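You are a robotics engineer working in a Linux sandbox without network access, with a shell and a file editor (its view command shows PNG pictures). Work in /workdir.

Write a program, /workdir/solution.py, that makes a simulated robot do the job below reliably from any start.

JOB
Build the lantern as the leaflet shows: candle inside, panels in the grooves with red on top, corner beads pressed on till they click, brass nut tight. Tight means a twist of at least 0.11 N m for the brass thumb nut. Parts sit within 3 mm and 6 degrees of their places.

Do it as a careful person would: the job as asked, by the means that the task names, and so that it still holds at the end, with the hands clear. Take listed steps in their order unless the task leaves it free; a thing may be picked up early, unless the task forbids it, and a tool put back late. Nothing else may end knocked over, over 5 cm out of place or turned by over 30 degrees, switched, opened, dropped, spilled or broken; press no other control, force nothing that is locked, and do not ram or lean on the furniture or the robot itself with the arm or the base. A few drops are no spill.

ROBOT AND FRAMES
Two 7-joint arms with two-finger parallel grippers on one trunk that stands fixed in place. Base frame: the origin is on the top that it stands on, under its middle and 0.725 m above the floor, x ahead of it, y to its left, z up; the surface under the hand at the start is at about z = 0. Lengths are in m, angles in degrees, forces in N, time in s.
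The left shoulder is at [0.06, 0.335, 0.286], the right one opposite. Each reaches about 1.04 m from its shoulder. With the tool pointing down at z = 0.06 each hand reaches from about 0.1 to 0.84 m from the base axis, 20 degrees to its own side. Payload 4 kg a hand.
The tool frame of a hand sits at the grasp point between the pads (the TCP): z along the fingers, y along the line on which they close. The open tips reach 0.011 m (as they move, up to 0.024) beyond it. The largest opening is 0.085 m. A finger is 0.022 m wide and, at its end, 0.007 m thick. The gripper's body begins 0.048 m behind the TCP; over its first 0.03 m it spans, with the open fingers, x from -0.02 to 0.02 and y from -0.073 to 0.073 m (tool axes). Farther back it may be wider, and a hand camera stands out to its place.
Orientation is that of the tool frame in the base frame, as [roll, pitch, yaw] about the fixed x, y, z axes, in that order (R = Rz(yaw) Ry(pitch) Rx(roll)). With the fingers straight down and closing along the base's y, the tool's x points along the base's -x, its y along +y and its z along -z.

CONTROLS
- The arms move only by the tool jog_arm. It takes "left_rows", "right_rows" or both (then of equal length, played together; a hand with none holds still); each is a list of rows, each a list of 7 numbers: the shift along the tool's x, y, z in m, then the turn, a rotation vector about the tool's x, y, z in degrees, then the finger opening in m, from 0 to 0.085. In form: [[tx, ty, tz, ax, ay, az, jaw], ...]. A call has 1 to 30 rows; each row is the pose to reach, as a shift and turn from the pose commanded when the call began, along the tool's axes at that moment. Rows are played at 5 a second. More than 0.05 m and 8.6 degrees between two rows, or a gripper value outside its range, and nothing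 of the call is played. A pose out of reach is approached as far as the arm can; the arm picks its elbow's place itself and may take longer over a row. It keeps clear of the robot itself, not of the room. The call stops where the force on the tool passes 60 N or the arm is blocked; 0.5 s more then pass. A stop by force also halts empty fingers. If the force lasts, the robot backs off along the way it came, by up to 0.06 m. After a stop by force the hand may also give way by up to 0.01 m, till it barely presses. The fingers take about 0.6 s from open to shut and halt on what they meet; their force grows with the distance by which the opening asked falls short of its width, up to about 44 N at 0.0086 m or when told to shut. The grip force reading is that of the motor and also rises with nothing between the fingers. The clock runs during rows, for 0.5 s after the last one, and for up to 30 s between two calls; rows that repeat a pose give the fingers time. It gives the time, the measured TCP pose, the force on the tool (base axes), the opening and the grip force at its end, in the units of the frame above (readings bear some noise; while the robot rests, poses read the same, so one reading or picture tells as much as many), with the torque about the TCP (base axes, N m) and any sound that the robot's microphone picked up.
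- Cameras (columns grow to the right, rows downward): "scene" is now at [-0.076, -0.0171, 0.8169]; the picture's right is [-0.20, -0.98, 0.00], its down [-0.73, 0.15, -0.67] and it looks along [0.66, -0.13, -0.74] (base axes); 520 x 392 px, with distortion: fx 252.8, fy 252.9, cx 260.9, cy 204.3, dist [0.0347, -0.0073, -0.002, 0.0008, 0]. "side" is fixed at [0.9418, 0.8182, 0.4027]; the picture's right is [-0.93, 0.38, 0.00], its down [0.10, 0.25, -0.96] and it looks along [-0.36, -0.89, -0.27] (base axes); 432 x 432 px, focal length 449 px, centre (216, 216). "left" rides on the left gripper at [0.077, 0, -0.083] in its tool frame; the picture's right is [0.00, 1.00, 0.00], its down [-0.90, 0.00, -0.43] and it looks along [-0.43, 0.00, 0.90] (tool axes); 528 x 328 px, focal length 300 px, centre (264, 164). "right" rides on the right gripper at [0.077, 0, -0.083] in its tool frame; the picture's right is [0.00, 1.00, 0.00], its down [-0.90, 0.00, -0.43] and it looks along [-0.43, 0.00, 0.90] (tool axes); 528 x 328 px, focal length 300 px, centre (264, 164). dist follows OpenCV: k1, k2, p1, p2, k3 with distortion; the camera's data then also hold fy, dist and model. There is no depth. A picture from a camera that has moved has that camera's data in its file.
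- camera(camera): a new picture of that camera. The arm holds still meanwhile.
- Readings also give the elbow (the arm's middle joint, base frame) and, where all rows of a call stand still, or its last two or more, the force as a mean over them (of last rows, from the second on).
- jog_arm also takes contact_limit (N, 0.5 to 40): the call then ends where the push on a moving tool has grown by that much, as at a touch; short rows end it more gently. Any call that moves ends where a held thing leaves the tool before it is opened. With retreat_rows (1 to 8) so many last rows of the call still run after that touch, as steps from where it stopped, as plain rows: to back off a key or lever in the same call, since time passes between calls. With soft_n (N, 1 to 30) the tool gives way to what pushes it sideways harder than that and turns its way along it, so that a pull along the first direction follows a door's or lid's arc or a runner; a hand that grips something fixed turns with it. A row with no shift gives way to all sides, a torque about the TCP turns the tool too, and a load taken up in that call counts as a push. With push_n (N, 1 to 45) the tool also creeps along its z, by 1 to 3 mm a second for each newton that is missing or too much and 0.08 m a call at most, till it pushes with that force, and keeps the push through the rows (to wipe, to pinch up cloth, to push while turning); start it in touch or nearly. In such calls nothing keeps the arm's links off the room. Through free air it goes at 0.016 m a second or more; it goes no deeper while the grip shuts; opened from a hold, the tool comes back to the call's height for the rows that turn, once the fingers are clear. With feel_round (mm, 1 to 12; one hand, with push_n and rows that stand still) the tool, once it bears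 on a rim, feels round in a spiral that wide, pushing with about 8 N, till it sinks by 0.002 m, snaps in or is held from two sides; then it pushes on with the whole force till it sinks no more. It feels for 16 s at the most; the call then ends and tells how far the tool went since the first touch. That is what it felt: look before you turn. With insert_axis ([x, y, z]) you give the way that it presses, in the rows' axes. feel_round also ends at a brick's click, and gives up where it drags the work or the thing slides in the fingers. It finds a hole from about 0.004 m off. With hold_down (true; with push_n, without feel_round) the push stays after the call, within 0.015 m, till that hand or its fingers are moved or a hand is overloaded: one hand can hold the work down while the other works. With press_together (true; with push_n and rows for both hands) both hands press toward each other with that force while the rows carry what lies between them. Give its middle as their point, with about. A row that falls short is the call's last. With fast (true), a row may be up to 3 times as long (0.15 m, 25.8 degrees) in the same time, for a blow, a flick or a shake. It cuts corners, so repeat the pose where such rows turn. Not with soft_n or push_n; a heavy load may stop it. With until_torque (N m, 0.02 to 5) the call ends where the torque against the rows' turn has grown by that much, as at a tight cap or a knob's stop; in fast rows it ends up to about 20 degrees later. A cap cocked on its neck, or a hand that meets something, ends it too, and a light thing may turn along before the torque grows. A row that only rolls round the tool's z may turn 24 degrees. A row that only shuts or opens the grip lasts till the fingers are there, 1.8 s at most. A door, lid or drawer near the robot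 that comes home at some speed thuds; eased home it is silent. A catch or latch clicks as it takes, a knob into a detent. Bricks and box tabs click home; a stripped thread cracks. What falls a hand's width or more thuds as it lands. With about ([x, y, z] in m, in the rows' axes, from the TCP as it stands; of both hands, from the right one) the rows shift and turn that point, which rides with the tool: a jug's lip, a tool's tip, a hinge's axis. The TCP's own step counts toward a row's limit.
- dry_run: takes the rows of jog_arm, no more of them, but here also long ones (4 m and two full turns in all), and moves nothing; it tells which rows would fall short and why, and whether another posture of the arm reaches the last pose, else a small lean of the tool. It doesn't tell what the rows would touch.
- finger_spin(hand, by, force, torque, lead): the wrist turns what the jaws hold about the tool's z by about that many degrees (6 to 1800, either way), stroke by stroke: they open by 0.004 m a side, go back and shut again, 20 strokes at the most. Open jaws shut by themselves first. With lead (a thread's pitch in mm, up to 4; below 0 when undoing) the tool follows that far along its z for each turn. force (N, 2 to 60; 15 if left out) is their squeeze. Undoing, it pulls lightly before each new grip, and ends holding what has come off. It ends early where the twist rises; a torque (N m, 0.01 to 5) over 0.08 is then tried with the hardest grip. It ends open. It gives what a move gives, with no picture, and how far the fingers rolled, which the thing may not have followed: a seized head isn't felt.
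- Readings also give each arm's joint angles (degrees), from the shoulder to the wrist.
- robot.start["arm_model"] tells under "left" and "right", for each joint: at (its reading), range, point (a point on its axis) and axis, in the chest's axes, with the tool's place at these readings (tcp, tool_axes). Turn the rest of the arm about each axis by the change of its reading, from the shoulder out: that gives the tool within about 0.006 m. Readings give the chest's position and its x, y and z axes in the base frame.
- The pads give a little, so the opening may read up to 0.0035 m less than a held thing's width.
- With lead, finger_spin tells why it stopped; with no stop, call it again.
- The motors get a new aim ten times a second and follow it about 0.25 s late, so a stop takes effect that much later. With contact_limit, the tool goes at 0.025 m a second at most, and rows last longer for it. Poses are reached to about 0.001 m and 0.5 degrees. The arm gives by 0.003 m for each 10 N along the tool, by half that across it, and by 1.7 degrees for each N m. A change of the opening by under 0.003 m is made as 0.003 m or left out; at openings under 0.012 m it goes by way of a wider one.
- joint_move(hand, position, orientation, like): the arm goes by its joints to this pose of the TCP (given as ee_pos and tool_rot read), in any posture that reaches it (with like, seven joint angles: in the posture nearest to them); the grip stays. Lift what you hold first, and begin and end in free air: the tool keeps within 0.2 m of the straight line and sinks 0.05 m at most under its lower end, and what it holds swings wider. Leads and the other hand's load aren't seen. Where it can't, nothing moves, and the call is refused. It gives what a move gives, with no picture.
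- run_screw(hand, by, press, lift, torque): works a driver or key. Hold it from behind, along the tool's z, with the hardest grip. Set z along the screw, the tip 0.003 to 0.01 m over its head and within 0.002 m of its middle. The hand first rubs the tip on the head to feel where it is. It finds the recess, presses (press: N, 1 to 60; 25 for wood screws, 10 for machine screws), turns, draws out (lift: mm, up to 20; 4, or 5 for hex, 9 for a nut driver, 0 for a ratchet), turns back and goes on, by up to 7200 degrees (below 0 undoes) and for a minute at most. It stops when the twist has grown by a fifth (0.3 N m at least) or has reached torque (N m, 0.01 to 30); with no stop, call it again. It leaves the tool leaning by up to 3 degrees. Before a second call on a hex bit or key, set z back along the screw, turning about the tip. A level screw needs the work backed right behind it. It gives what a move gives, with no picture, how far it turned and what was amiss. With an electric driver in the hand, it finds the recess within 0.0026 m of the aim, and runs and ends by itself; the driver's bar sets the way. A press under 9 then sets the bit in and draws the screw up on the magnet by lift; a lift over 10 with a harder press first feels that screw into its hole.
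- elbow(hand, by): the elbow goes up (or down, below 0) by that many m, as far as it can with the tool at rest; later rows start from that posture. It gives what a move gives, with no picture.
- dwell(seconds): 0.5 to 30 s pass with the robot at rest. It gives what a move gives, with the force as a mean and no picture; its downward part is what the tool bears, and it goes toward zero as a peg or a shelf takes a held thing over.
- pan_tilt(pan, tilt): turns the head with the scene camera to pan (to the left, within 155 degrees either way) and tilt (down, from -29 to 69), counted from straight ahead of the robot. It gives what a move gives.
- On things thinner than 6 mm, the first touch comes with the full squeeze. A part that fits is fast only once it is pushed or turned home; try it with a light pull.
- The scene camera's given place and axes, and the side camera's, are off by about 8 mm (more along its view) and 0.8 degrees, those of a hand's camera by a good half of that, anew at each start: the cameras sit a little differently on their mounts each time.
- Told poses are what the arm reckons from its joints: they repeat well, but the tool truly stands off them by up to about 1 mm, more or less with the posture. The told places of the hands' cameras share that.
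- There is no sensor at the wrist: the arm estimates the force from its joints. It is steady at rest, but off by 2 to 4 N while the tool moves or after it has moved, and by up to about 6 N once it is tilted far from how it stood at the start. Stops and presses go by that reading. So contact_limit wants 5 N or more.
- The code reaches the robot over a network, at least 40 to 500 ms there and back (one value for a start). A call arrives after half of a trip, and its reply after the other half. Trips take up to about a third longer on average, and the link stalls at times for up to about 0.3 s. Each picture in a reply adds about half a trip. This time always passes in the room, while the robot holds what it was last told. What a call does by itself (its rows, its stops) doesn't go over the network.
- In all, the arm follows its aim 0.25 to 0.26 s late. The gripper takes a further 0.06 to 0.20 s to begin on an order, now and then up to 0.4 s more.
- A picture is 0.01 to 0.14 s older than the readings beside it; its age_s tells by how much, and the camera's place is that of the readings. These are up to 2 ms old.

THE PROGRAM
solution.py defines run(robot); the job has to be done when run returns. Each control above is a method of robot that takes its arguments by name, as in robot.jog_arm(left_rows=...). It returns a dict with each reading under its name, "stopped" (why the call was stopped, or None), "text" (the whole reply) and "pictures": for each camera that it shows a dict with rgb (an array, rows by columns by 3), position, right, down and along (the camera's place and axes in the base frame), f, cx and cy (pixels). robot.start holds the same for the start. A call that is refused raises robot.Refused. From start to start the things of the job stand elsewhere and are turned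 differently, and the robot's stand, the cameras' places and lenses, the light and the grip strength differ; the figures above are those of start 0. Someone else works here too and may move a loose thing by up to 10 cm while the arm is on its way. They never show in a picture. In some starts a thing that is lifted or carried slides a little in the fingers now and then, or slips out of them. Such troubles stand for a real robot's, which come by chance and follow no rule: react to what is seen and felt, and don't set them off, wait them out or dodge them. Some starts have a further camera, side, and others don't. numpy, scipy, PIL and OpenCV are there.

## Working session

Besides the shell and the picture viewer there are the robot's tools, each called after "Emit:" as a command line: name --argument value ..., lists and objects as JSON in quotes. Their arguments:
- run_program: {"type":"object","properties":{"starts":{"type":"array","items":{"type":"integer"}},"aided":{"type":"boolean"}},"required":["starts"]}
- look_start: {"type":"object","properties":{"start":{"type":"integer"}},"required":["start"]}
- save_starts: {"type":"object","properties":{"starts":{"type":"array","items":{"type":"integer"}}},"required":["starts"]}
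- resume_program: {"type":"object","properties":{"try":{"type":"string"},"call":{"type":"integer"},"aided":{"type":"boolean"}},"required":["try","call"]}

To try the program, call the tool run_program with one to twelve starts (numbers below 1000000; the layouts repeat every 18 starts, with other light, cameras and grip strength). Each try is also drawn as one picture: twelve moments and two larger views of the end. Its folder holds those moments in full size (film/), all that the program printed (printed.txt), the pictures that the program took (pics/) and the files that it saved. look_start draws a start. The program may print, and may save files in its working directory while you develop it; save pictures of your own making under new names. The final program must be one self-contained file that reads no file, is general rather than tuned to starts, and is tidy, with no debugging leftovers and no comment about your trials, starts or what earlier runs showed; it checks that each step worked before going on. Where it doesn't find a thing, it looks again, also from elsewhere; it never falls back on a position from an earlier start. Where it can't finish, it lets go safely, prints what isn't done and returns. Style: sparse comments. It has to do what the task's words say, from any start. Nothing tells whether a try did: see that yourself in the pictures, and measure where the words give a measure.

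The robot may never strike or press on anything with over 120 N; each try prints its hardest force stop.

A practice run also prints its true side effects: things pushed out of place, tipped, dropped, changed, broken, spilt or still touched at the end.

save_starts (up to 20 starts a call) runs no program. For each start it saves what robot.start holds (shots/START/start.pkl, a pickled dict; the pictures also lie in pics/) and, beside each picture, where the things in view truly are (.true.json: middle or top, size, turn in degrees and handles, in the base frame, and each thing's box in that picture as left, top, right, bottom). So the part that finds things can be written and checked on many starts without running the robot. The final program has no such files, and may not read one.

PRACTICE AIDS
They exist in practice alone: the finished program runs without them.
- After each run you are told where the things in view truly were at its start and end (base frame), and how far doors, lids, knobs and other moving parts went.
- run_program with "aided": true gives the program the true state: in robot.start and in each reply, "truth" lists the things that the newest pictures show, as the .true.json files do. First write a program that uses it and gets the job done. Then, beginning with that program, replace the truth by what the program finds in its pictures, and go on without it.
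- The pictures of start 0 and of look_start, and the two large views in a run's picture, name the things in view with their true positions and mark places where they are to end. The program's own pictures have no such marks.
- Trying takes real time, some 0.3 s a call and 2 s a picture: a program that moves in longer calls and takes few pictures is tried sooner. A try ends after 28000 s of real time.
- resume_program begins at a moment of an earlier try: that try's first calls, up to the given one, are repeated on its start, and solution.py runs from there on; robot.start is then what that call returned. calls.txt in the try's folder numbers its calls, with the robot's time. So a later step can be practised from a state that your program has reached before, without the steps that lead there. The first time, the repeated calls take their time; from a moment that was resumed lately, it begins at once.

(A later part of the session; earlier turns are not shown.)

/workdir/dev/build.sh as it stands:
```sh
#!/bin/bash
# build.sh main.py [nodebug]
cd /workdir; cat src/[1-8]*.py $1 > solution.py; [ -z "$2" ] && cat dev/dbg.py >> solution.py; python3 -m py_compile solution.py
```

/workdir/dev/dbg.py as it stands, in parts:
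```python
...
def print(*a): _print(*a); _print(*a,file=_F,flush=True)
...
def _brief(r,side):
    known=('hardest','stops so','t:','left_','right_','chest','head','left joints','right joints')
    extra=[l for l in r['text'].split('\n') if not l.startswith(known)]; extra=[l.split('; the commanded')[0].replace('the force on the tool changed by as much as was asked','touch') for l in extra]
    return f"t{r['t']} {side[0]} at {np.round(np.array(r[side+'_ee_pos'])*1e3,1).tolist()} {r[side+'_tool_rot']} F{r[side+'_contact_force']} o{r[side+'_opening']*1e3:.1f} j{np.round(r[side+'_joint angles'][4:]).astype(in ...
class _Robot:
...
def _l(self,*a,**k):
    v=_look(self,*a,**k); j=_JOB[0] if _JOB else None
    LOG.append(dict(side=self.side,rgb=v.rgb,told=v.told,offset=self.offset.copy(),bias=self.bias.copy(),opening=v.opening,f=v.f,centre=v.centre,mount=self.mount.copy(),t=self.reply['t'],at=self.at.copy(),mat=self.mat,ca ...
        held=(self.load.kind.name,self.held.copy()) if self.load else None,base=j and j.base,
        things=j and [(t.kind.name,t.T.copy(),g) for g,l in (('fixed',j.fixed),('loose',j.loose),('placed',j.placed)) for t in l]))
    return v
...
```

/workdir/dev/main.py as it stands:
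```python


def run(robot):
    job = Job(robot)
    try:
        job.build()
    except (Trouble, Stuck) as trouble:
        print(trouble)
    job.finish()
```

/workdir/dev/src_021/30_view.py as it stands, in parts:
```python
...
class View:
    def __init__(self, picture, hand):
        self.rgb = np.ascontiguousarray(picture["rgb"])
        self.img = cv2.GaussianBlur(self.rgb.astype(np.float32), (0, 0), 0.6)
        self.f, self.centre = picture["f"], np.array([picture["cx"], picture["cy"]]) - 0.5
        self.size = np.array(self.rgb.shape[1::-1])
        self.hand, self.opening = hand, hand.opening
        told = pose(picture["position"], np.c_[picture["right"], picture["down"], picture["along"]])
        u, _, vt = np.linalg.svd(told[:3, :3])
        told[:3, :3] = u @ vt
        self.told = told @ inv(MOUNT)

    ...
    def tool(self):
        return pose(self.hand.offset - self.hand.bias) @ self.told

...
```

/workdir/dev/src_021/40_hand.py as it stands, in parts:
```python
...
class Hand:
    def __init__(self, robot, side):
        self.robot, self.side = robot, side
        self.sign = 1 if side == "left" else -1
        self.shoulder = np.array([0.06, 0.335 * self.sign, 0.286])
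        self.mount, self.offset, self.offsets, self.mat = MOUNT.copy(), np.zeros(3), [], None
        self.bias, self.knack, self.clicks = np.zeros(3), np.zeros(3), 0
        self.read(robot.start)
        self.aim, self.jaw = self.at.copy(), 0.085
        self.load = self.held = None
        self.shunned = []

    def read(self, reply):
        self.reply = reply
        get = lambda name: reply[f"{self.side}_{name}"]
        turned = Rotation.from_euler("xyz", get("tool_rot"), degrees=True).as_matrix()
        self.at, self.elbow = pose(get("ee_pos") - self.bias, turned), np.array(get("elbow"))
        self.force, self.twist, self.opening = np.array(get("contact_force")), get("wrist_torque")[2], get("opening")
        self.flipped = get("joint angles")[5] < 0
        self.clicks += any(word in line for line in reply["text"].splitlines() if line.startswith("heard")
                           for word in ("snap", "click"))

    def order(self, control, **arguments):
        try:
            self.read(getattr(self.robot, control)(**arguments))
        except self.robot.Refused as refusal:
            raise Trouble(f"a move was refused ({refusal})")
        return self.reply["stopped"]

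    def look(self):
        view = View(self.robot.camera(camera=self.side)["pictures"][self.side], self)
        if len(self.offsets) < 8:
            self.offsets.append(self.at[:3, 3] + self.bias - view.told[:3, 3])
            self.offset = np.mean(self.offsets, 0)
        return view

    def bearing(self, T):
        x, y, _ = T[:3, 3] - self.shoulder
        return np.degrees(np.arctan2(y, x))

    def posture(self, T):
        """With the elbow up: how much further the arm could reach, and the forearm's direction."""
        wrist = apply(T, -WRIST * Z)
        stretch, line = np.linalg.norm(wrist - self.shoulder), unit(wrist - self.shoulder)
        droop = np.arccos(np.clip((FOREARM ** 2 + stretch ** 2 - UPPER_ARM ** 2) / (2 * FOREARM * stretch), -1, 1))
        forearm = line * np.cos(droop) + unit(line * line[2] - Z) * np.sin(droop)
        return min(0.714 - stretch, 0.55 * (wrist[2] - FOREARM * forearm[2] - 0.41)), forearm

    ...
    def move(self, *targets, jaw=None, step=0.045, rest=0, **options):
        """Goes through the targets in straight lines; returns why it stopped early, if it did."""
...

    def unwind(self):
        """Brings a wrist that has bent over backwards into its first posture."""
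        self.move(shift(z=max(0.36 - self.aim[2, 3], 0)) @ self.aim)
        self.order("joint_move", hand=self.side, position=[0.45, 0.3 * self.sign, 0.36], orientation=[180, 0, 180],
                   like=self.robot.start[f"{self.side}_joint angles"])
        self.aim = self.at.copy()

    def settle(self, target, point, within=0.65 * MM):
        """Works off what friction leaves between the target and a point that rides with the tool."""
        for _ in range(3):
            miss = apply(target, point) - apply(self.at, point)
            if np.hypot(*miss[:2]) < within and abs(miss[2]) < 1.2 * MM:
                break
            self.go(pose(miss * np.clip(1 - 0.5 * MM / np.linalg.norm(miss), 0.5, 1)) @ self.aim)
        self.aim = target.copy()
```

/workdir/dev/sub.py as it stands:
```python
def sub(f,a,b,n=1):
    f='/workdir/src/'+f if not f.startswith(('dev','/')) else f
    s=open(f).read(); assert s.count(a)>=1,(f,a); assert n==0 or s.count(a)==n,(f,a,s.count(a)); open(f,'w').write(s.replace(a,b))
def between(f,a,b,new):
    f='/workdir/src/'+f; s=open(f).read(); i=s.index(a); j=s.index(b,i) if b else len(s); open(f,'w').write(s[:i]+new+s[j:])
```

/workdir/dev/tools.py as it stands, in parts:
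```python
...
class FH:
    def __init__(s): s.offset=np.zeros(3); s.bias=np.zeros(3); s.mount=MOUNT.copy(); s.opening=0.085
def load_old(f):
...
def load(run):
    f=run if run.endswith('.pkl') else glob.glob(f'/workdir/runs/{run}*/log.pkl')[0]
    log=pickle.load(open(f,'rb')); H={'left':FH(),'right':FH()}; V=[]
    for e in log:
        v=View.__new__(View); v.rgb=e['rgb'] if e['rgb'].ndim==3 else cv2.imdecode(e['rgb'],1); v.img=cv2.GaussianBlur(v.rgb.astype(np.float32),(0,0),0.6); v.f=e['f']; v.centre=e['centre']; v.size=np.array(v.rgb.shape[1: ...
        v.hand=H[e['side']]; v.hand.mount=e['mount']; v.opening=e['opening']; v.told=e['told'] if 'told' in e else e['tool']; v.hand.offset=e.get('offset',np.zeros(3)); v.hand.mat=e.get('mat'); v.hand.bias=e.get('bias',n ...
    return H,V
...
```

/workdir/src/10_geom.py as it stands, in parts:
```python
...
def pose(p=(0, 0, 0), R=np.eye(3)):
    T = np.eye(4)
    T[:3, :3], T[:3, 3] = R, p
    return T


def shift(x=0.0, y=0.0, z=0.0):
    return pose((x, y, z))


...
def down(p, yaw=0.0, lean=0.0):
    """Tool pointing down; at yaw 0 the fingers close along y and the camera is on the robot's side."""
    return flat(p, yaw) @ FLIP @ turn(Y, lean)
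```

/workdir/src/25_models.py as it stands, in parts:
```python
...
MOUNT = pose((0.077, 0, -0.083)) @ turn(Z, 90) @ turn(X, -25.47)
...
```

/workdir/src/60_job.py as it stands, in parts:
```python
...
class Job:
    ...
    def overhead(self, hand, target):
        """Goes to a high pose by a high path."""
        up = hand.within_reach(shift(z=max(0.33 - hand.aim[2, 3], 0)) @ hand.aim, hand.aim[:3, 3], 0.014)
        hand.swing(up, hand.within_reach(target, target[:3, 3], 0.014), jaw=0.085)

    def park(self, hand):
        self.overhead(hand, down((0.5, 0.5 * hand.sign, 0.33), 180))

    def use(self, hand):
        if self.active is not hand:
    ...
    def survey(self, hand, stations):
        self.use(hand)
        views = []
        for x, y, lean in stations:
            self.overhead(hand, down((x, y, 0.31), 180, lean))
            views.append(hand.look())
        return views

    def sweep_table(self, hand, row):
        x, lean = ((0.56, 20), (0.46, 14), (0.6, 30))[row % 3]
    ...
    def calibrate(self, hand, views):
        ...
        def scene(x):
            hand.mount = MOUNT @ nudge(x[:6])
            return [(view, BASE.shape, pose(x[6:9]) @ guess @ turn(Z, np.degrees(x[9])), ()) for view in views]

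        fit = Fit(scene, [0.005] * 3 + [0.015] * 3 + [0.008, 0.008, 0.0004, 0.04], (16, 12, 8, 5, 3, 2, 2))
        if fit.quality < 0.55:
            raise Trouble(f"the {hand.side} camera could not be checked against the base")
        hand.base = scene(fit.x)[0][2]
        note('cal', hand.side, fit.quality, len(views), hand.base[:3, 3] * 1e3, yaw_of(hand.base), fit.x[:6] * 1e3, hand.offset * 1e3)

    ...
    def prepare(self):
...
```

```bash
cd /workdir/dev && python3 - <<'E'
import pickle,numpy as np,glob
np.set_printoptions(precision=1,suppress=True,linewidth=200)
for f in sorted(glob.glob('../runs/02[014]*/log.pkl')):
    L=pickle.load(open(f,'rb'))
    for side in ('left','right'):
        E=[e for e in L if e['side']==side]
        if len(E)<10: continue
        out=[]
        for S in (E[:10],E):
            A=np.vstack([np.c_[np.eye(3),e['told'][:3,:3]] for e in S]+[np.diag([.4]*3+[.1]*3)])
            b=np.r_[np.concatenate([e['at'][:3,3]+e['bias']-e['told'][:3,3] for e in S]),np.zeros(6)]
            x=np.linalg.lstsq(A,b,rcond=None)[0]; out+=[x*1e3,round(np.std(A@x-b)*1e3,2)]
        print(f[8:19],side[0],len(E),*out,E[0]['f'])
E
python3 - <<'E'
import pickle,numpy as np,glob
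from scipy.spatial.transform import Rotation
np.set_printoptions(precision=1,suppress=True,linewidth=200)
for f in sorted(glob.glob('/workdir/shots/*/start.pkl'))[:20]:
    s=pickle.load(open(f,'rb')); o=[]
    for side in ('left','right'):
        R=Rotation.from_euler('xyz',s[side+'_tool_rot'],degrees=True).as_matrix()
        o.append(R.T@(np.array(s['pictures'][side]['position'])-s[side+'_ee_pos'])*1e3)
    print(f.split('/')[-2],*o)
E
```

```text
021_start54 l 167 [-0.6 -0.4 -0.2  0.2  0.1  0.3] 0.24 [-0.5 -0.4 -0.3  0.1  0.   0.3] 0.31 299.5
021_start54 r 100 [ 0.5 -0.1  0.7  0.1 -0.2 -0.3] 0.22 [ 0.4  0.   1.   0.  -0.3  0.1] 0.35 299.5
021_start55 l 84 [ 0.4 -0.7 -1.1  0.2 -0.1 -0.2] 0.32 [ 0.4 -0.5 -0.6  0.1 -0.2  0.2] 0.33 299.5
021_start55 r 64 [-0.   0.6  0.3  0.5 -0.1 -0.9] 0.35 [-0.1  0.6  1.1  0.2 -0.1 -0.1] 0.34 299.5
021_start56 l 50 [-0.6 -0.4  0.   0.1 -0.2  0.6] 0.2 [-0.6 -0.3 -0.   0.2 -0.1  0.5] 0.2 299.5
021_start56 r 71 [ 0.4  0.1  0.7  0.2 -0.1 -0.3] 0.2 [ 0.3  0.2  0.7  0.1 -0.1 -0.2] 0.23 299.5
021_start57 l 68 [-0.7  0.2 -0.7  0.2  0.  -0.1] 0.17 [-0.8  0.3 -0.7  0.2  0.1 -0.1] 0.24 299.5
021_start57 r 46 [ 0.3  0.1  0.7  0.4  0.1 -0.4] 0.26 [ 0.4  0.   0.9  0.2  0.1 -0.3] 0.28 299.5
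021_start58 l 103 [ 0.1 -0.7 -0.1  0.1  0.1  0.5] 0.2 [ 0.2 -0.8 -0.6  0.1  0.1 -0. ] 0.25 299.5
021_start58 r 82 [-0.1  0.2  0.7  0.1 -0.  -0.3] 0.28 [-0.3  0.3  1.   0.2  0.1 -0. ] 0.31 299.5
021_start62 l 50 [-0.9 -0.2 -0.1  0.1  0.   0.5] 0.28 [-0.9 -0.3 -0.2  0.1 -0.   0.5] 0.34 299.5
021_start62 r 72 [ 0.3  0.5  1.3  0.1  0.1 -0. ] 0.23 [0.4 0.4 1.4 0.1 0.1 0.1] 0.29 299.5
021_start64 l 54 [ 0.3  0.4 -0.3 -0.  -0.1  0.2] 0.24 [ 0.2  0.6 -0.4  0.2 -0.   0.1] 0.23 299.5
021_start64 r 68 [-0.2 -0.4  1.1  0.3  0.1 -0.2] 0.32 [-0.2 -0.3  1.3  0.1  0.1  0.1] 0.3 299.5
024_start79 l 81 [ 0.3 -0.5 -0.4  2.3  0.  -4.6] 0.26 [ 0.3 -0.3 -0.4  2.3  0.1 -4.6] 0.29 299.5
024_start79 r 56 [-0.3  0.3  0.6  0.2 -0.1 -0.3] 0.28 [-0.3  0.4  0.8  0.1  0.  -0. ] 0.3 299.5
024_start83 l 73 [ 0.4  0.6 -0.   0.1 -0.1  0.5] 0.26 [ 0.5  0.6 -0.5  0.2 -0.   0. ] 0.25 299.5
024_start83 r 60 [ 0.  -0.2  1.   0.2  0.1 -0.1] 0.3 [-0.1 -0.2  1.1  0.2 -0.   0.2] 0.3 299.5
024_start84 l 50 [-0.3 -0.1 -0.   0.1 -0.   0.3] 0.21 [-0.4 -0.2  0.1  0.2 -0.   0.5] 0.22 299.5
024_start84 r 66 [ 0.3  0.2  0.8  0.3  0.  -0. ] 0.21 [ 0.3  0.2  0.8  0.2 -0.1  0.1] 0.24 299.5
024_start85 r 10 [0.2 0.7 1.  0.4 0.  0.2] 0.28 [0.2 0.7 1.  0.4 0.  0.2] 0.28 299.5
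024_start86 l 55 [-0.5 -0.5  0.4  0.3  0.   0.8] 0.33 [-0.4 -0.5  0.1  0.2  0.1  0.7] 0.24 299.5
024_start86 r 63 [ 0.2  0.3  1.5 -0.1  0.1  0.5] 0.27 [0.2 0.2 1.3 0.1 0.1 0.4] 0.22 299.5
024_start88 l 54 [-0.1  0.8 -0.8  0.2 -0.  -0.1] 0.21 [-0.2  0.8 -0.7  0.2 -0.   0.1] 0.22 299.5
024_start88 r 86 [ 0.3 -0.6  1.2  0.2 -0.1  0. ] 0.19 [ 0.3 -0.5  1.3  0.2 -0.1  0.1] 0.2 299.5
0 [ 77.5   0.6 -83.8] [ 76.3  -0.5 -81.8]
1 [ 76.6   0.8 -83.9] [ 76.9  -0.1 -81.6]
10 [ 76.2  -0.1 -83.4] [ 76.8  -0.1 -81.1]
11 [ 77.3  -0.3 -83.5] [ 76.7   0.2 -82.4]
12 [ 76.7  -0.7 -83.8] [ 77.1   0.5 -81.8]
13 [ 74.9  -0.8 -80.7] [ 77.3  -0.  -81.8]
14 [ 76.6   0.8 -83.7] [ 76.9  -0.6 -81.7]
15 [ 77.1   0.8 -83.4] [ 76.9  -0.3 -82.2]
16 [ 76.6   0.5 -83.5] [ 76.7  -0.5 -82.2]
17 [ 77.5   0.4 -83.7] [ 76.4  -0.2 -82. ]
2 [ 76.8   0.8 -83.5] [ 76.6  -0.1 -82. ]
3 [ 76.7   0.5 -83.6] [ 76.9  -0.4 -82.1]
4 [ 77.    0.6 -83.7] [ 76.5  -0.5 -81.8]
5 [ 76.5  -0.5 -83.7] [ 77.3   0.4 -82.1]
6 [ 77.2  -0.1 -83.7] [ 76.5   0.2 -82. ]
7 [ 77.   -0.5 -83.4] [ 76.8   0.6 -82.4]
8 [ 76.2  -0.  -83.5] [ 77.    0.2 -82. ]
9 [ 76.3  -0.3 -83.3] [ 77.1   0.1 -81.8]
```

```bash
cd /workdir && python3 - <<'E'
import pickle,numpy as np,glob
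np.set_printoptions(precision=3,suppress=True,linewidth=200)
s=pickle.load(open('shots/0/start.pkl','rb'))
import pprint; pprint.pprint(s['arm_model'],width=200)
for k in range(18):
    s=pickle.load(open(f'shots/{k}/start.pkl','rb')); print(k,s['left_joint angles'],s['right_joint angles'], s['chest position'])
E
head -50 runs/024_start85/calls.txt | cut -c1-200; ls runs/024_start85
```

```text
{'left': {'at': [0.67, 22.1, -39.53, 85.37, 14.18, 77.53, 138.81],
          'axis': [[0.0, 0.0, -1.0], [0.0116, 0.9999, 0.0], [0.3762, -0.0044, 0.9265], [0.5987, 0.7644, -0.2395], [0.7352, -0.643, -0.2145], [0.6583, 0.7528, -0.0002], [0.0009, -0.0011, -1.0]],
          'point': [[0.06, 0.33, -0.1283], [0.0601, 0.3354, 0.0], [0.1393, 0.3408, 0.195], [0.2146, 0.335, 0.3914], [0.3641, 0.1961, 0.3482], [0.4418, 0.1279, 0.3255], [0.4419, 0.1276, 0.1581]],
          'range': [[-175.0, 175.0], [-126.0, 126.0], [-175.0, 175.0], [2.0, 145.0], [-175.0, 175.0], [-117.0, 117.0], [-175.0, 175.0]],
          'slides': [False, False, False, False, False, False, False],
          'tcp': [0.442, 0.1274, 0.016],
          'tool_axes': [[-1.0, -0.0004, -0.0009], [-0.0004, 1.0, -0.0011], [0.0009, -0.0011, -1.0]]},
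 'right': {'at': [-37.69, 37.99, -80.96, 89.61, 37.61, 84.72, 135.02],
           'axis': [[0.0, 0.0, 1.0], [0.6114, 0.7913, 0.0], [-0.4871, 0.3763, -0.7881], [-0.5199, 0.6002, 0.6079], [-0.7051, -0.7032, 0.0913], [-0.7061, 0.7081, 0.0001], [-0.0004, -0.0006, 1.0]],
           'point': [[0.06, -0.33, -0.1283],
                     [0.0567, -0.3343, 0.0],
                     [0.1553, -0.4185, 0.1658],
                     [0.2545, -0.4938, 0.3355],
                     [0.3981, -0.3434, 0.3204],
                     [0.4727, -0.2688, 0.3107],
                     [0.4726, -0.2686, 0.1432]],
           'range': [[-175.0, 175.0], [-126.0, 126.0], [-175.0, 175.0], [2.0, 145.0], [-175.0, 175.0], [-117.0, 117.0], [-175.0, 175.0]],
           'slides': [False, False, False, False, False, False, False],
           'tcp': [0.4727, -0.2685, 0.0012],
           'tool_axes': [[-1.0, 0.001, -0.0004], [0.001, 1.0, 0.0006], [0.0004, 0.0006, -1.0]]}}
0 [0.7, 22.1, -39.5, 85.4, 14.2, 77.5, 138.8] [-37.7, 38.0, -81.0, 89.6, 37.6, 84.7, 135.0] [0.0, 0.0002, 0.2858]
1 [-29.6, 23.8, -55.6, 87.0, 19.8, 79.5, 152.6] [-6.5, 20.6, -45.6, 85.9, 14.8, 79.7, 140.0] [0.0001, -0.0001, 0.2858]
2 [27.5, 12.1, -14.1, 86.1, 2.9, 82.2, 138.0] [-38.8, 40.2, -82.4, 92.7, 40.2, 82.9, 132.8] [0.0, -0.0001, 0.2859]
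3 [-7.7, 18.6, -40.4, 96.6, 12.7, 69.5, 144.4] [-21.4, 31.3, -59.9, 81.4, 27.1, 82.3, 141.8] [-0.0, -0.0001, 0.2857]
4 [3.4, 21.3, -35.7, 84.3, 12.5, 78.4, 140.2] [-5.2, 20.9, -43.1, 89.4, 14.5, 75.5, 140.2] [0.0002, 0.0001, 0.2857]
5 [1.7, 13.9, -26.8, 89.6, 6.4, 77.9, 150.9] [-0.4, 20.1, -37.3, 87.9, 12.4, 76.2, 141.8] [0.0, 0.0001, 0.2859]
6 [8.7, 22.4, -31.8, 80.7, 11.7, 80.3, 139.4] [-23.9, 32.5, -53.9, 84.3, 26.5, 76.6, 148.1] [-0.0, -0.0001, 0.2856]
7 [-25.6, 17.4, -59.6, 92.4, 15.3, 78.9, 144.2] [8.6, 24.4, -31.3, 88.1, 13.1, 71.1, 138.1] [-0.0, 0.0001, 0.286]
8 [0.8, 20.3, -37.0, 86.1, 12.3, 77.7, 141.4] [-28.0, 29.2, -62.7, 84.3, 26.0, 82.1, 144.7] [-0.0001, -0.0003, 0.2859]
9 [33.8, 24.4, 66.5, 85.6, -22.4, 84.5, -146.9] [31.4, 15.2, -12.7, 86.7, 3.5, 78.5, 135.5] [-0.0002, 0.0001, 0.2858]
10 [0.9, 16.4, -29.6, 92.5, 8.4, 73.3, 148.0] [-24.7, 32.8, -61.8, 87.4, 29.3, 77.4, 140.3] [0.0, -0.0001, 0.2859]
11 [-15.4, 15.3, -44.9, 96.2, 11.2, 73.2, 148.3] [-2.1, 18.8, -39.3, 83.5, 11.9, 81.9, 142.6] [0.0002, 0.0, 0.2857]
12 [-16.7, 28.9, -50.1, 83.3, 22.3, 78.2, 145.5] [-8.9, 18.2, -44.1, 89.2, 12.8, 77.8, 143.5] [0.0001, -0.0, 0.286]
13 [-27.5, 31.7, -57.9, 83.4, 27.0, 79.4, 148.6] [0.2, 21.2, -40.7, 80.6, 13.6, 83.2, 139.5] [0.0001, 0.0001, 0.2856]
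14 [18.1, 10.1, -22.6, 87.0, 3.9, 83.7, 139.2] [-34.6, 41.6, -79.5, 92.5, 41.3, 81.1, 130.7] [0.0, -0.0002, 0.2858]
15 [-25.5, 16.5, -55.6, 98.9, 14.1, 72.1, 146.5] [-31.7, 21.6, -72.1, 90.2, 21.0, 83.3, 138.3] [0.0001, 0.0001, 0.286]
16 [6.0, 15.3, -24.6, 85.4, 6.3, 80.7, 149.1] [-8.3, 19.0, -44.3, 89.5, 13.4, 77.1, 142.5] [0.0, -0.0001, 0.2858]
17 [13.6, 24.9, -26.3, 86.4, 11.3, 71.4, 138.6] [-76.0, 5.0, -22.3, 95.0, 1.9, 80.3, -126.5] [0.0001, -0.0, 0.2858]
1 3.4 s elbow
2 6.4 s jog_arm
3 8.9 s jog_arm
4 10.5 s jog_arm
5 13.2 s jog_arm
6 16.0 s jog_arm
7 17.8 s jog_arm
8 18.2 s camera
9 20.2 s jog_arm
10 20.5 s camera
11 22.6 s jog_arm
12 22.9 s camera
13 26.0 s jog_arm
14 26.3 s camera
15 29.2 s jog_arm
16 29.4 s camera
17 32.5 s jog_arm
18 32.8 s camera
19 35.2 s jog_arm
20 35.5 s camera
21 38.6 s jog_arm
22 39.9 s elbow
23 42.1 s jog_arm
24 42.4 s camera
25 44.4 s elbow
26 47.1 s jog_arm
27 47.4 s camera
28 50.3 s jog_arm
29 50.5 s camera
30 54.7 s jog_arm
31 57.0 s jog_arm
32 58.4 s jog_arm
33 58.6 s camera
34 60.7 s jog_arm
35 60.9 s camera
36 63.3 s jog_arm
37 63.5 s camera
38 64.7 s elbow
39 66.5 s jog_arm
40 67.8 s elbow
41 68.9 s jog_arm
calls.txt
film
film.png
log.pkl
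pics
printed.txt
solution.py
trace.txt
```

```bash
cd /workdir && cp -r src dev/src_024 && sed -i "s/r\[side+'_joint angles'\]\[4:\]/r[side+'_joint angles']/" dev/dbg.py && cat dev/sub.py && cat > dev/m_j.py <<'E'

def run(robot):
    job = Job(robot)
    print(robot.start["left_joint angles"], robot.start["right_joint angles"])
    try:
        left, right = job.hands
        job.park(left); job.park(right)
        for y in (0.46, 0.26, 0.06):
            job.overhead(left, down((0.56, y, 0.31), 180, 20))
    except (Trouble, Stuck) as trouble:
        print(trouble)
E
dev/build.sh dev/m_j.py
```

```text
def sub(f,a,b,n=1):
    f='/workdir/src/'+f if not f.startswith(('dev','/')) else f
    s=open(f).read(); assert s.count(a)>=1,(f,a); assert n==0 or s.count(a)==n,(f,a,s.count(a)); open(f,'w').write(s.replace(a,b))
def between(f,a,b,new):
    f='/workdir/src/'+f; s=open(f).read(); i=s.index(a); j=s.index(b,i) if b else len(s); open(f,'w').write(s[:i]+new+s[j:])
```

Emit:
save_starts --starts '[85,100,101,102,103,104,105,106,107,108,109,110,111,112,113,114,115,116,117,118]'

```text
shots/85: start.pkl, pics/000_scene.true.json, pics/000_right.true.json, pics/000_left.true.json, pics/000_side.true.json
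shots/100: start.pkl, pics/000_scene.true.json, pics/000_right.true.json, pics/000_left.true.json, pics/000_side.true.json
shots/101: start.pkl, pics/000_scene.true.json, pics/000_right.true.json, pics/000_left.true.json, pics/000_side.true.json
shots/102: start.pkl, pics/000_scene.true.json, pics/000_right.true.json, pics/000_left.true.json, pics/000_side.true.json
shots/103: start.pkl, pics/000_scene.true.json, pics/000_right.true.json, pics/000_left.true.json, pics/000_side.true.json
shots/104: start.pkl, pics/000_scene.true.json, pics/000_right.true.json, pics/000_left.true.json, pics/000_side.true.json
shots/105: start.pkl, pics/000_scene.true.json, pics/000_right.true.json, pics/000_left.true.json, pics/000_side.true.json
shots/106: start.pkl, pics/000_scene.true.json, pics/000_right.true.json, pics/000_left.true.json, pics/000_side.true.json
shots/107: start.pkl, pics/000_scene.true.json, pics/000_right.true.json, pics/000_left.true.json, pics/000_side.true.json
shots/108: start.pkl, pics/000_scene.true.json, pics/000_right.true.json, pics/000_left.true.json, pics/000_side.true.json
shots/109: start.pkl, pics/000_scene.true.json, pics/000_right.true.json, pics/000_left.true.json, pics/000_side.true.json
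shots/110: start.pkl, pics/000_scene.true.json, pics/000_right.true.json, pics/000_left.true.json, pics/000_side.true.json
shots/111: start.pkl, pics/000_scene.true.json, pics/000_right.true.json, pics/000_left.true.json, pics/000_side.true.json
shots/112: start.pkl, pics/000_scene.true.json, pics/000_right.true.json, pics/000_left.true.json, pics/000_side.true.json
shots/113: start.pkl, pics/000_scene.true.json, pics/000_right.true.json, pics/000_left.true.json, pics/000_side.true.json
shots/114: start.pkl, pics/000_scene.true.json, pics/000_right.true.json, pics/000_left.true.json, pics/000_side.true.json
shots/115: start.pkl, pics/000_scene.true.json, pics/000_right.true.json, pics/000_left.true.json, pics/000_side.true.json
shots/116: start.pkl, pics/000_scene.true.json, pics/000_right.true.json, pics/000_left.true.json, pics/000_side.true.json
shots/117: start.pkl, pics/000_scene.true.json, pics/000_right.true.json, pics/000_left.true.json, pics/000_side.true.json
shots/118: start.pkl, pics/000_scene.true.json, pics/000_right.true.json, pics/000_left.true.json, pics/000_side.true.json
```

```bash
cd /workdir && python3 - <<'E'
import pickle,numpy as np,glob
from scipy.spatial.transform import Rotation
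np.set_printoptions(precision=1,suppress=True,linewidth=200)
for k in [85,*range(100,119)]:
    s=pickle.load(open(f'shots/{k}/start.pkl','rb')); o=[]
    for side in ('left','right'):
        R=Rotation.from_euler('xyz',s[side+'_tool_rot'],degrees=True).as_matrix()
        o.append(R.T@(np.array(s['pictures'][side]['position'])-s[side+'_ee_pos'])*1e3)
    print(k,np.round(s['left_joint angles']).astype(int),np.round(s['right_joint angles']).astype(int),*o, s['pictures']['left']['rgb'].shape, s['pictures']['left']['f'])
E
```

```text
85 [135 -47  84  96  47  90 126] [-18  15 -50  90  12  80 147] [ 76.6   0.7 -83.7] [ 76.7  -0.3 -81.8] (328, 528, 3) 299.5
100 [ -2  20 -35  98  12  66 144] [  1  21 -39  81  13  83 140] [ 77.5  -0.1 -83.6] [ 76.7   0.1 -82.3] (328, 528, 3) 299.5
101 [-23  29 -53  91  24  72 146] [ -3  20 -40  90  13  75 142] [ 76.4   0.5 -83.6] [ 77.4  -0.3 -82. ] (328, 528, 3) 299.5
102 [-20  31 -58  82  27  82 142] [-31  22 -72  91  21  82 138] [ 77.    0.7 -83.4] [ 77.   -0.2 -82.3] (328, 528, 3) 299.5
103 [-19  25 -43  91  18  71 153] [-23  32 -63  82  29  83 140] [ 77.3   0.1 -83.7] [ 76.8  -0.1 -82.1] (328, 528, 3) 299.5
104 [ -4  17 -36  93  10  73 146] [-35  32 -66  82  29  85 150] [ 77.1   0.6 -83.4] [ 76.9  -0.1 -81.9] (328, 528, 3) 299.5
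105 [ -1  21 -40  84  13  81 140] [-30  33 -68  87  31  81 140] [ 76.4  -0.2 -83.4] [ 77.2  -0.1 -82. ] (328, 528, 3) 299.5
106 [-22  20 -58  97  18  72 140] [ -6  20 -44  86  14  80 141] [ 76.7   0.5 -83.7] [ 77.2  -0.2 -82.3] (328, 528, 3) 299.5
107 [ 14  26 -27  85  12  72 138] [-37  34 -78  85  33  88 140] [ 76.9   0.6 -83.5] [ 76.8  -0.5 -82.2] (328, 528, 3) 299.5
108 [  4  18 -32  80   9  85 144] [-20  30 -55  84  25  78 143] [ 76.5   0.4 -83.9] [ 77.1  -0.6 -82.3] (328, 528, 3) 299.5
109 [-26  29 -56  90  24  75 146] [ -1  20 -40  80  13  84 141] [ 76.9  -0.8 -83.6] [ 77.    0.5 -81.8] (328, 528, 3) 299.5
110 [-15  33 -53  82  26  78 140] [-39  30 -77  82  29  91 145] [ 76.5  -0.5 -83.6] [ 77.4   0.2 -81.9] (328, 528, 3) 299.5
111 [-14  20 -50  93  16  75 141] [  7  23 -32  87  12  74 139] [ 77.5   0.1 -83.5] [ 76.7  -0.1 -81.9] (328, 528, 3) 299.5
112 [-18  19 -54  90  16  78 141] [-15  31 -50  86  24  74 143] [ 76.7   0.6 -83.5] [ 77.   -0.4 -81.7] (328, 528, 3) 299.5
113 [ -5  13 -34  87   7  82 151] [ -7  20 -44  89  14  77 142] [ 77.1   0.2 -83.3] [ 76.3  -0.  -82. ] (328, 528, 3) 299.5
114 [ -2  23 -41  90  16  73 138] [-25  31 -59  89  27  75 143] [ 76.6   0.6 -83.5] [ 77.   -0.3 -82.3] (328, 528, 3) 299.5
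115 [-23  21 -43  90  14  75 158] [ -5  20 -40  94  14  71 142] [ 76.2   0.7 -83.8] [ 77.4  -0.4 -81.5] (328, 528, 3) 299.5
116 [ -6  33 -44  80  23  76 141] [-39  30 -77  82  29  91 145] [ 77.1  -0.6 -83.4] [ 76.9   0.2 -82.3] (328, 528, 3) 299.5
117 [   5   13   28   88   -6   81 -156] [ 42  18  -3  78   1  84 135] [ 77.7  -0.  -83.7] [ 76.4  -0.  -82. ] (328, 528, 3) 299.5
118 [-32  33 -72  84  31  86 141] [ -3  21 -38  94  13  70 142] [ 77.3   0.4 -83.7] [ 76.7  -0.2 -82.1] (328, 528, 3) 299.5
```

Emit:
run_program --starts '[85]'

```text
start 85: the program ran to its end; ended at 24 s after 10 calls; force stops 0; side effects: none; picture: runs/026_start85/film.png
truly, at the start (base frame, m): battery candle middle [0.75, 0.109, 0.019], turned 94.0 degrees; grooved post middle [0.635, 0.205, 0.083], turned 90.0 degrees; grooved post middle [0.635, 0.265, 0.083], turned 90.0 degrees; grooved post middle [0.635, 0.325, 0.083], turned 90.0 degrees; grooved post middle [0.635, 0.385, 0.083], turned 90.0 degrees; red and blue panel middle [0.495, 0.214, 0.063], turned 180.0 degrees; red and blue panel middle [0.495, 0.27, 0.063], turned 180.0 degrees; red and blue panel middle [0.495, 0.326, 0.063], turned 180.0 degrees; red and blue panel middle [0.495, 0.382, 0.063], turned 180.0 degrees; top frame middle [0.49, -0.17, 0.04], turned 90.0 degrees; lantern roof middle [0.497, -0.378, 0.029], turned -4.0 degrees; red corner bead middle [0.64, -0.135, 0.019], turned 90.0 degrees; red corner bead middle [0.678, 0.049, 0.019], turned 111.0 degrees; red corner bead middle [0.589, -0.191, 0.019], turned -73.0 degrees; red corner bead middle [0.556, -0.271, 0.019], turned -30.0 degrees; brass thumb nut middle [0.631, -0.376, 0.024], turned -171.0 degrees
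truly, at the end (base frame, m): battery candle middle [0.75, 0.109, 0.019], turned 94.0 degrees; grooved post middle [0.635, 0.205, 0.083], turned 90.0 degrees; grooved post middle [0.635, 0.265, 0.083], turned 90.0 degrees; grooved post middle [0.635, 0.325, 0.083], turned 90.0 degrees; grooved post middle [0.635, 0.385, 0.083], turned 90.0 degrees; red and blue panel middle [0.495, 0.214, 0.063], turned 180.0 degrees; red and blue panel middle [0.495, 0.27, 0.063], turned 180.0 degrees; red and blue panel middle [0.495, 0.326, 0.063], turned 180.0 degrees; red and blue panel middle [0.495, 0.382, 0.063], turned 180.0 degrees; top frame middle [0.49, -0.17, 0.04], turned 90.0 degrees; lantern roof middle [0.497, -0.378, 0.029], turned -4.0 degrees; red corner bead middle [0.64, -0.135, 0.019], turned 90.0 degrees; red corner bead middle [0.678, 0.049, 0.019], turned 111.0 degrees; red corner bead middle [0.589, -0.191, 0.019], turned -73.0 degrees; red corner bead middle [0.556, -0.271, 0.019], turned -30.0 degrees; brass thumb nut middle [0.631, -0.376, 0.024], turned -171.0 degrees
[135.0, -47.3, 83.9, 96.5, 47.0, 90.0, 126.1] [-18.2, 15.3, -50.1, 90.1, 11.8, 80.2, 147.0]
```

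```bash
cd /workdir && cut -c1-220 runs/026_start85/trace.txt; cd dev; python3 - <<'E'
from sub import *
sub('40_hand.py','''        self.flipped = get("joint angles")[5] < 0
''','''        joints = get("joint angles")
        self.flipped = joints[5] < 0 or abs(joints[0]) > 100 and joints[1] < 0
''')
between('40_hand.py','    def unwind(self):','    def settle(','''    def unwind(self):
        """Brings an arm whose shoulder or wrist has bent over backwards into the plain posture."""
        self.move(shift(z=max(0.38 - self.aim[2, 3], 0)) @ self.aim)
        self.order("joint_move", hand=self.side, position=[0.5, 0.4 * self.sign, 0.38], orientation=[180, 0, 0],
                   like=[-8, 25, 0, 65, 0, 90, 8])
        self.aim = self.at.copy()

''')
sub('40_hand.py','''        self.mount, self.offset, self.offsets, self.mat = MOUNT.copy(), np.zeros(3), [], None
''','''        self.mount, self.offset, self.lever, self.mat = MOUNT.copy(), np.zeros(3), np.zeros(3), None
''')
between('40_hand.py','    def look(self):','    def bearing(','''    def look(self):
        return View(self.robot.camera(camera=self.side)["pictures"][self.side], self)

    def align(self, views):
        """Relates the camera's told poses to the tool's readings, by a shift in either frame."""
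        terms = np.vstack([np.c_[np.eye(3), view.told[:3, :3]] for view in views] + [np.diag([0.4] * 3 + [0.1] * 3)])
        misses = np.concatenate([view.reading - view.told[:3, 3] for view in views] + [np.zeros(6)])
        self.offset, self.lever = np.split(np.linalg.lstsq(terms, misses, rcond=None)[0], 2)

''')
sub('30_view.py','''        self.hand, self.opening = hand, hand.opening
''','''        self.hand, self.opening, self.reading = hand, hand.opening, hand.at[:3, 3] + hand.bias
''')
sub('30_view.py','pose(self.hand.offset - self.hand.bias) @ self.told','pose(self.hand.offset - self.hand.bias) @ self.told @ pose(self.hand.lever)')
sub('60_job.py','''                views.append(hand.look())

        def scene(x):''','''                views.append(hand.look())
        hand.align(views)

        def scene(x):''')
sub('60_job.py','hand.offset * 1e3)','hand.offset * 1e3, hand.lever * 1e3)')
sub('60_job.py','''    def park(self, hand):
        self.overhead''','''    def park(self, hand):
        if hand.flipped and not hand.load:
            hand.unwind()
        self.overhead''')
sub('dev/dbg.py' if 0 else '/workdir/dev/dbg.py','offset=self.offset.copy(),','offset=self.offset.copy(),lever=self.lever.copy(),')
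sub('/workdir/dev/tools.py',"s.offset=np.zeros(3); s.bias","s.offset=np.zeros(3); s.lever=np.zeros(3); s.bias")
sub('/workdir/dev/tools.py',"v.hand.mat=e.get('mat');","v.hand.mat=e.get('mat'); v.hand.lever=e.get('lever',np.zeros(3)); v.reading=e['at'][:3,3]+e.get('bias',0);")
E
cat resume.py; cd ..; dev/build.sh dev/m_j.py
```

```text
[135.0, -47.3, 83.9, 96.5, 47.0, 90.0, 126.1] [-18.2, 15.3, -50.1, 90.1, 11.8, 80.2, 147.0]
  .1 elbow t3.4 l at [465.3,280.9,271.4] [-180.0,0.0,-180.0] F[-0.1,1.5,0.2] o85.3 j[169,-16,161,96,6,69,171] sw3 ez0.69 ['left hand out of reach,approached as far as the arm can: row 1'] {'hand': 'left', 'by': 0.3}
  .2 11 t6.4 l at [479.3,371.3,329.5] [179.9,0.0,-106.0] F[-0.3,0.6,0.3] o85.3 j[145,-17,144,85,10,81,104] sw10 ez0.69  
  .3 9 t8.9 l at [494.0,460.4,330.2] [179.9,0.2,-32.5] F[-0.8,1.6,0.2] o85.3 j[137,-22,144,79,13,83,40] sw13 ez0.68  
  .4 4 t10.5 l at [499.8,500.7,329.7] [179.8,0.2,0.1] F[-1.4,1.8,0.5] o85.3 j[136,-24,149,75,12,84,14] sw12 ez0.67  
  .5 9 t13.1 r at [449.7,-321.4,330.8] [-180.0,-0.3,106.1] F[0.0,-0.4,0.3] o85.3 j[-24,14,-32,89,7,80,98] sw-10 ez0.70  
  .6 9 t15.6 r at [484.9,-444.8,329.8] [-179.8,-0.2,32.6] F[0.1,0.4,0.2] o85.3 j[-25,19,-14,80,4,82,44] sw-6 ez0.69  
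  .7 4 t17.1 r at [500.5,-499.9,330.0] [-179.8,-0.1,-0.4] F[-0.9,0.5,-0.2] o85.3 j[-25,22,-6,74,2,84,19] sw-3 ez0.68  
  .8 3 t18.5 l at [560.0,459.5,310.1] [180.0,-19.8,0.1] F[0.2,0.1,-1.3] o85.3 j[132,-18,144,92,7,54,12] sw10 ez0.69  
  .9 6 t21.2 l at [560.4,261.0,310.3] [179.9,-19.9,0.1] F[-0.3,0.3,-0.8] o85.3 j[153,-17,136,95,20,55,-23] sw12 ez0.69  
  .10 6 t23.4 l at [559.9,61.2,310.5] [180.0,-19.9,0.1] F[0.7,1.0,-1.1] o85.3 j[175,-36,114,80,50,75,-63] sw38 ez0.63  
"""resume.py RUN VIEW [SKIP] -> dev/rmain.py restoring the state logged with that view"""
from tools import *
H,V=load(sys.argv[1]); k=int(sys.argv[2]); e=V[k].e
last={v.side:v.e for v in V}
if len(last)<2: last={**{v.side:v.e for v in load(os.environ.get('FULL','011'))[1]},**last}
st=dict(hands={s:(last[s]['mount'].tolist(),last[s]['offset'].tolist(),last[s]['mat'].tolist(),last[s].get('bias',np.zeros(3)).tolist()) for s in last},base=e['base'].tolist(),things=[(n,T.tolist(),g) for n,T,g in e['things']],active=e['side'])
open('/workdir/dev/rmain.py','w').write(f'''
ST={st!r}
def run(robot):
    job=Job(robot); K={{k.name:k for k in [*KIT,BASE]}}; job.mat=job.base=np.array(ST['base'])
    for h in job.hands:
        h.mount,h.offset,h.mat,h.bias=map(np.array,ST['hands'][h.side]); h.read(robot.start); h.aim=h.at.copy(); h.offsets=[0]*8; h.jaw=min(h.opening,.085)
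        if h.side==ST['active']: job.active=h
    for n,T,g in ST['things']:
        T=np.array(T); getattr(job,g).append(Thing(K.get(n) or RACKS[POST if T[0,3]>job.base[0,3] else PANEL],T))
    job.todo=leaflet()[len(job.placed):]
    {sys.argv[3] if len(sys.argv)>3 else 'pass'}
    try: job.work(job.todo)
    except (Trouble,Stuck) as t: print(t)
    job.finish()
''')
print('view',k,'is call',e['call'],'-> resume at call',e['call']-1)
```

```bash
cd /workdir/dev && sed -i "s/last\[s\].get('bias',np.zeros(3)).tolist())/last[s].get('bias',np.zeros(3)).tolist(),last[s].get('lever',np.zeros(3)).tolist())/; s/h.mount,h.offset,h.mat,h.bias=/h.mount,h.offset,h.mat,h.bias,h.lever=/; s/ h.offsets=\[0\]\*8;//" resume.py && cat > m_j.py <<'E'

def run(robot):
    job = Job(robot)
    try:
        job.prepare()
    except (Trouble, Stuck) as trouble:
        print(trouble)
E
cd ..; dev/build.sh dev/m_j.py
```

```text
(no output)
```

Emit:
run_program --starts '[85,79]'

```text
start 85: the program ran to its end; ended at 92 s after 52 calls; force stops 0; side effects: none; picture: runs/027_start85/film.png
truly, at the start (base frame, m): battery candle middle [0.75, 0.109, 0.019], turned 94.0 degrees; grooved post middle [0.635, 0.205, 0.083], turned 90.0 degrees; grooved post middle [0.635, 0.265, 0.083], turned 90.0 degrees; grooved post middle [0.635, 0.325, 0.083], turned 90.0 degrees; grooved post middle [0.635, 0.385, 0.083], turned 90.0 degrees; red and blue panel middle [0.495, 0.214, 0.063], turned 180.0 degrees; red and blue panel middle [0.495, 0.27, 0.063], turned 180.0 degrees; red and blue panel middle [0.495, 0.326, 0.063], turned 180.0 degrees; red and blue panel middle [0.495, 0.382, 0.063], turned 180.0 degrees; top frame middle [0.49, -0.17, 0.04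], turned 90.0 degrees; lantern roof middle [0.497, -0.378, 0.029], turned -4.0 degrees; red corner bead middle [0.64, -0.135, 0.019], turned 90.0 degrees; red corner bead middle [0.678, 0.049, 0.019], turned 111.0 degrees; red corner bead middle [0.589, -0.191, 0.019], turned -73.0 degrees; red corner bead middle [0.556, -0.271, 0.019], turned -30.0 degrees; brass thumb nut middle [0.631, -0.376, 0.024], turned -171.0 degrees
truly, at the end (base frame, m): battery candle middle [0.75, 0.109, 0.019], turned 94.0 degrees; grooved post middle [0.635, 0.205, 0.083], turned 90.0 degrees; grooved post middle [0.635, 0.265, 0.083], turned 90.0 degrees; grooved post middle [0.635, 0.325, 0.083], turned 90.0 degrees; grooved post middle [0.635, 0.385, 0.083], turned 90.0 degrees; red and blue panel middle [0.495, 0.214, 0.063], turned 180.0 degrees; red and blue panel middle [0.495, 0.27, 0.063], turned 180.0 degrees; red and blue panel middle [0.495, 0.326, 0.063], turned 180.0 degrees; red and blue panel middle [0.495, 0.382, 0.063], turned 180.0 degrees; top frame middle [0.49, -0.17, 0.04], turned 90.0 degrees; lantern roof middle [0.497, -0.378, 0.029], turned -4.0 degrees; red corner bead middle [0.64, -0.135, 0.019], turned 90.0 degrees; red corner bead middle [0.678, 0.049, 0.019], turned 111.0 degrees; red corner bead middle [0.589, -0.191, 0.019], turned -73.0 degrees; red corner bead middle [0.556, -0.271, 0.019], turned -30.0 degrees; brass thumb nut middle [0.631, -0.376, 0.024], turned -171.0 degrees

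start 79: the program ran to its end; ended at 95 s after 52 calls; force stops 0; side effects: none; picture: runs/027_start79/film.png
truly, at the start (base frame, m): battery candle middle [0.585, 0.225, 0.04], turned 35.0 degrees; grooved post middle [0.635, 0.205, 0.083], turned 90.0 degrees; grooved post middle [0.635, 0.265, 0.083], turned 90.0 degrees; grooved post middle [0.635, 0.325, 0.083], turned 90.0 degrees; grooved post middle [0.635, 0.385, 0.083], turned 90.0 degrees; red and blue panel middle [0.495, 0.214, 0.063], turned 180.0 degrees; red and blue panel middle [0.495, 0.27, 0.063], turned 180.0 degrees; red and blue panel middle [0.495, 0.326, 0.063], turned 180.0 degrees; red and blue panel middle [0.495, 0.382, 0.063], turned 180.0 degrees; top frame middle [0.487, -0.185, 0.04], turned -173.0 degrees; lantern roof middle [0.486, -0.356, 0.029], turned 78.0 degrees; red corner bead middle [0.645, -0.069, 0.019], turned -117.0 degrees; red corner bead middle [0.709, -0.158, 0.01], turned -16.0 degrees; red corner bead middle [0.711, -0.383, 0.01], turned -57.0 degrees; red corner bead middle [0.634, -0.179, 0.019], turned 161.0 degrees; brass thumb nut middle [0.709, -0.207, 0.015], turned -157.0 degrees
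truly, at the end (base frame, m): battery candle middle [0.585, 0.225, 0.04], turned 35.0 degrees; grooved post middle [0.635, 0.205, 0.083], turned 90.0 degrees; grooved post middle [0.635, 0.265, 0.083], turned 90.0 degrees; grooved post middle [0.635, 0.325, 0.083], turned 90.0 degrees; grooved post middle [0.635, 0.385, 0.083], turned 90.0 degrees; red and blue panel middle [0.495, 0.214, 0.063], turned 180.0 degrees; red and blue panel middle [0.495, 0.27, 0.063], turned 180.0 degrees; red and blue panel middle [0.495, 0.326, 0.063], turned 180.0 degrees; red and blue panel middle [0.495, 0.382, 0.063], turned 180.0 degrees; top frame middle [0.487, -0.185, 0.04], turned -173.0 degrees; lantern roof middle [0.486, -0.356, 0.029], turned 78.0 degrees; red corner bead middle [0.645, -0.069, 0.019], turned -117.0 degrees; red corner bead middle [0.709, -0.158, 0.01], turned -16.0 degrees; red corner bead middle [0.711, -0.383, 0.01], turned -57.0 degrees; red corner bead middle [0.634, -0.179, 0.019], turned 161.0 degrees; brass thumb nut middle [0.709, -0.207, 0.015], turned -157.0 degrees
```

```bash
cd /workdir && head -8 runs/027_start85/trace.txt | cut -c1-260; grep -h " cal " runs/027*/trace.txt;  grep -h -A14 "^  .31 " runs/027_start85/trace.txt | cut -c1-200
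```

```text
  .1 3 t1.3 l at [465.3,281.7,380.7] [-179.9,0.2,-180.0] F[-0.6,1.3,-0.5] o85.3 j[136,-41,80,80,42,104,132] sw63 ez0.61  
  .2 joint_move t8.8 l at [500.0,400.1,379.5] [180.0,-0.2,0.1] F[-0.9,1.0,-0.7] o85.3 j[-13,18,-6,71,2,90,7] sw3 ez0.69  {'hand': 'left', 'position': [0.5, 0.4, 0.38], 'orientation': [180, 0, 0], 'like': [-8, 25, 0, 65, 0, 90, 8]}
  .3 3 t10.9 l at [500.6,499.4,330.1] [-179.9,0.2,0.0] F[-0.3,1.5,-0.4] o85.3 j[-23,23,-3,74,1,84,20] sw2 ez0.67  
  .4 10 t13.7 r at [473.2,-286.0,322.6] [-180.0,-8.3,107.8] F[-0.6,0.4,-0.1] o85.3 j[-22,19,-32,84,2,81,99] sw-13 ez0.68  
  .5 10 t16.4 r at [530.7,-375.0,313.8] [-180.0,-16.2,35.9] F[-1.5,-0.3,0.4] o85.3 j[-26,16,-16,90,-8,64,49] sw-6 ez0.69  
  .6 5 t18.3 r at [559.6,-420.3,309.9] [180.0,-20.1,0.0] F[-1.7,0.4,0.0] o85.3 j[-19,14,-7,93,-3,53,13] sw-3 ez0.69  
  .8 6 t21.4 r at [560.6,-200.6,309.7] [179.8,-20.1,0.1] F[-1.1,0.1,-0.2] o85.3 j[10,16,-11,91,12,55,-25] sw-4 ez0.69  
  .10 6 t23.7 r at [560.3,20.1,310.5] [179.8,-20.1,0.0] F[0.3,0.0,-1.1] o85.3 j[36,32,-11,67,21,68,-50] sw-7 ez0.65  
#28 v9 cal right 0.908 10 [551.   14.9  23.8] 0.049 [-1.1 -4.6  0.1  5.  -4.3  3.8] [-0.2  0.4  0.9] [-0.  0. -0.]
#52 v19 cal left 0.905 10 [549.3  13.6  24.8] -0.268 [ -1.2   0.  -12.3  -0.1  -1.   -4.6] [ 0.1 -0.3  0.1] [ 2.3  0.2 -3.8]
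#28 v9 cal right 0.893 10 [548.6  14.2  24.6] -0.131 [ 2.   4.6 -1.1  7.8  7.1 -8.5] [0.5 0.5 0.8] [ 0.1 -0.1 -0.2]
#52 v19 cal left 0.875 10 [549.4  14.7  25.2] -0.067 [ 0.8  1.4  4.3  4.   0.8 -5.3] [-0.1 -0.5 -0.2] [ 0.2 -0.   0.5]
  .31 3 t60.4 l at [559.7,459.6,311.0] [180.0,-19.7,0.2] F[-0.6,0.2,-0.8] o85.3 j[-23,16,-6,90,-5,55,19] sw3 ez0.69  
  .33 6 t62.7 l at [559.1,259.2,310.3] [-179.8,-19.7,0.1] F[0.5,1.1,-0.6] o85.3 j[3,14,-10,93,8,54,-15] sw3 ez0.69  
  .35 6 t65.0 l at [559.5,59.9,310.2] [-179.8,-19.7,0.2] F[0.4,0.2,-0.1] o85.3 j[27,25,-11,78,18,63,-43] sw6 ez0.67  
  .37 7 t67.6 l at [563.2,3.8,174.2] [179.9,0.0,-33.2] F[-0.2,1.3,-0.3] o85.3 j[23,48,-22,62,16,74,-10] sw18 ez0.57  
  .39 10 t70.7 l at [523.9,3.0,192.3] [179.7,-17.9,26.7] F[-1.2,0.9,0.6] o85.3 j[45,36,2,81,19,59,-80] sw-0 ez0.63  
  .41 11 t74.1 l at [548.7,42.1,160.9] [-179.8,10.2,86.5] F[1.2,1.5,0.0] o85.3 j[26,39,2,78,-13,60,-105] sw-1 ez0.61  
  .43 8 t76.8 l at [611.4,52.9,208.1] [178.3,11.1,26.1] F[-0.3,2.5,0.9] o85.3 j[19,53,-10,42,-2,91,-51] sw10 ez0.54  
  .45 11 t80.2 l at [575.5,47.2,181.1] [179.3,-5.7,-43.0] F[-0.2,0.4,-0.2] o85.3 j[15,42,-24,72,16,64,4] sw17 ez0.60  
  .46 8 t82.6 l at [548.7,42.9,160.9] [179.9,-18.2,-93.5] F[1.9,1.5,-0.1] o85.3 j[-3,46,-44,81,17,55,55] sw33 ez0.58  
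  .48 elbow t85.2 l at [548.6,43.2,160.5] [179.8,-18.2,-93.3] F[1.0,1.8,-1.2] o85.3 j[17,39,-6,82,-17,54,81] sw5 ez0.61 ['left hand out of reach,approached as far as the arm can: row 1'] {'hand': 'lef
  .49 10 t88.0 l at [523.3,2.2,191.7] [179.8,-0.1,-153.4] F[0.0,1.6,-0.2] o85.3 j[28,41,-13,69,9,71,112] sw10 ez0.60  
  .51 10 t91.2 l at [544.0,-30.9,160.1] [179.8,14.8,-93.4] F[-2.0,0.7,-0.5] o85.3 j[45,55,7,48,6,87,52] sw-4 ez0.53  
#52 v19 cal left 0.875 10 [549.4  14.7  25.2] -0.067 [ 0.8  1.4  4.3  4.   0.8 -5.3] [-0.1 -0.5 -0.2] [ 0.2 -0.   0.5]
```

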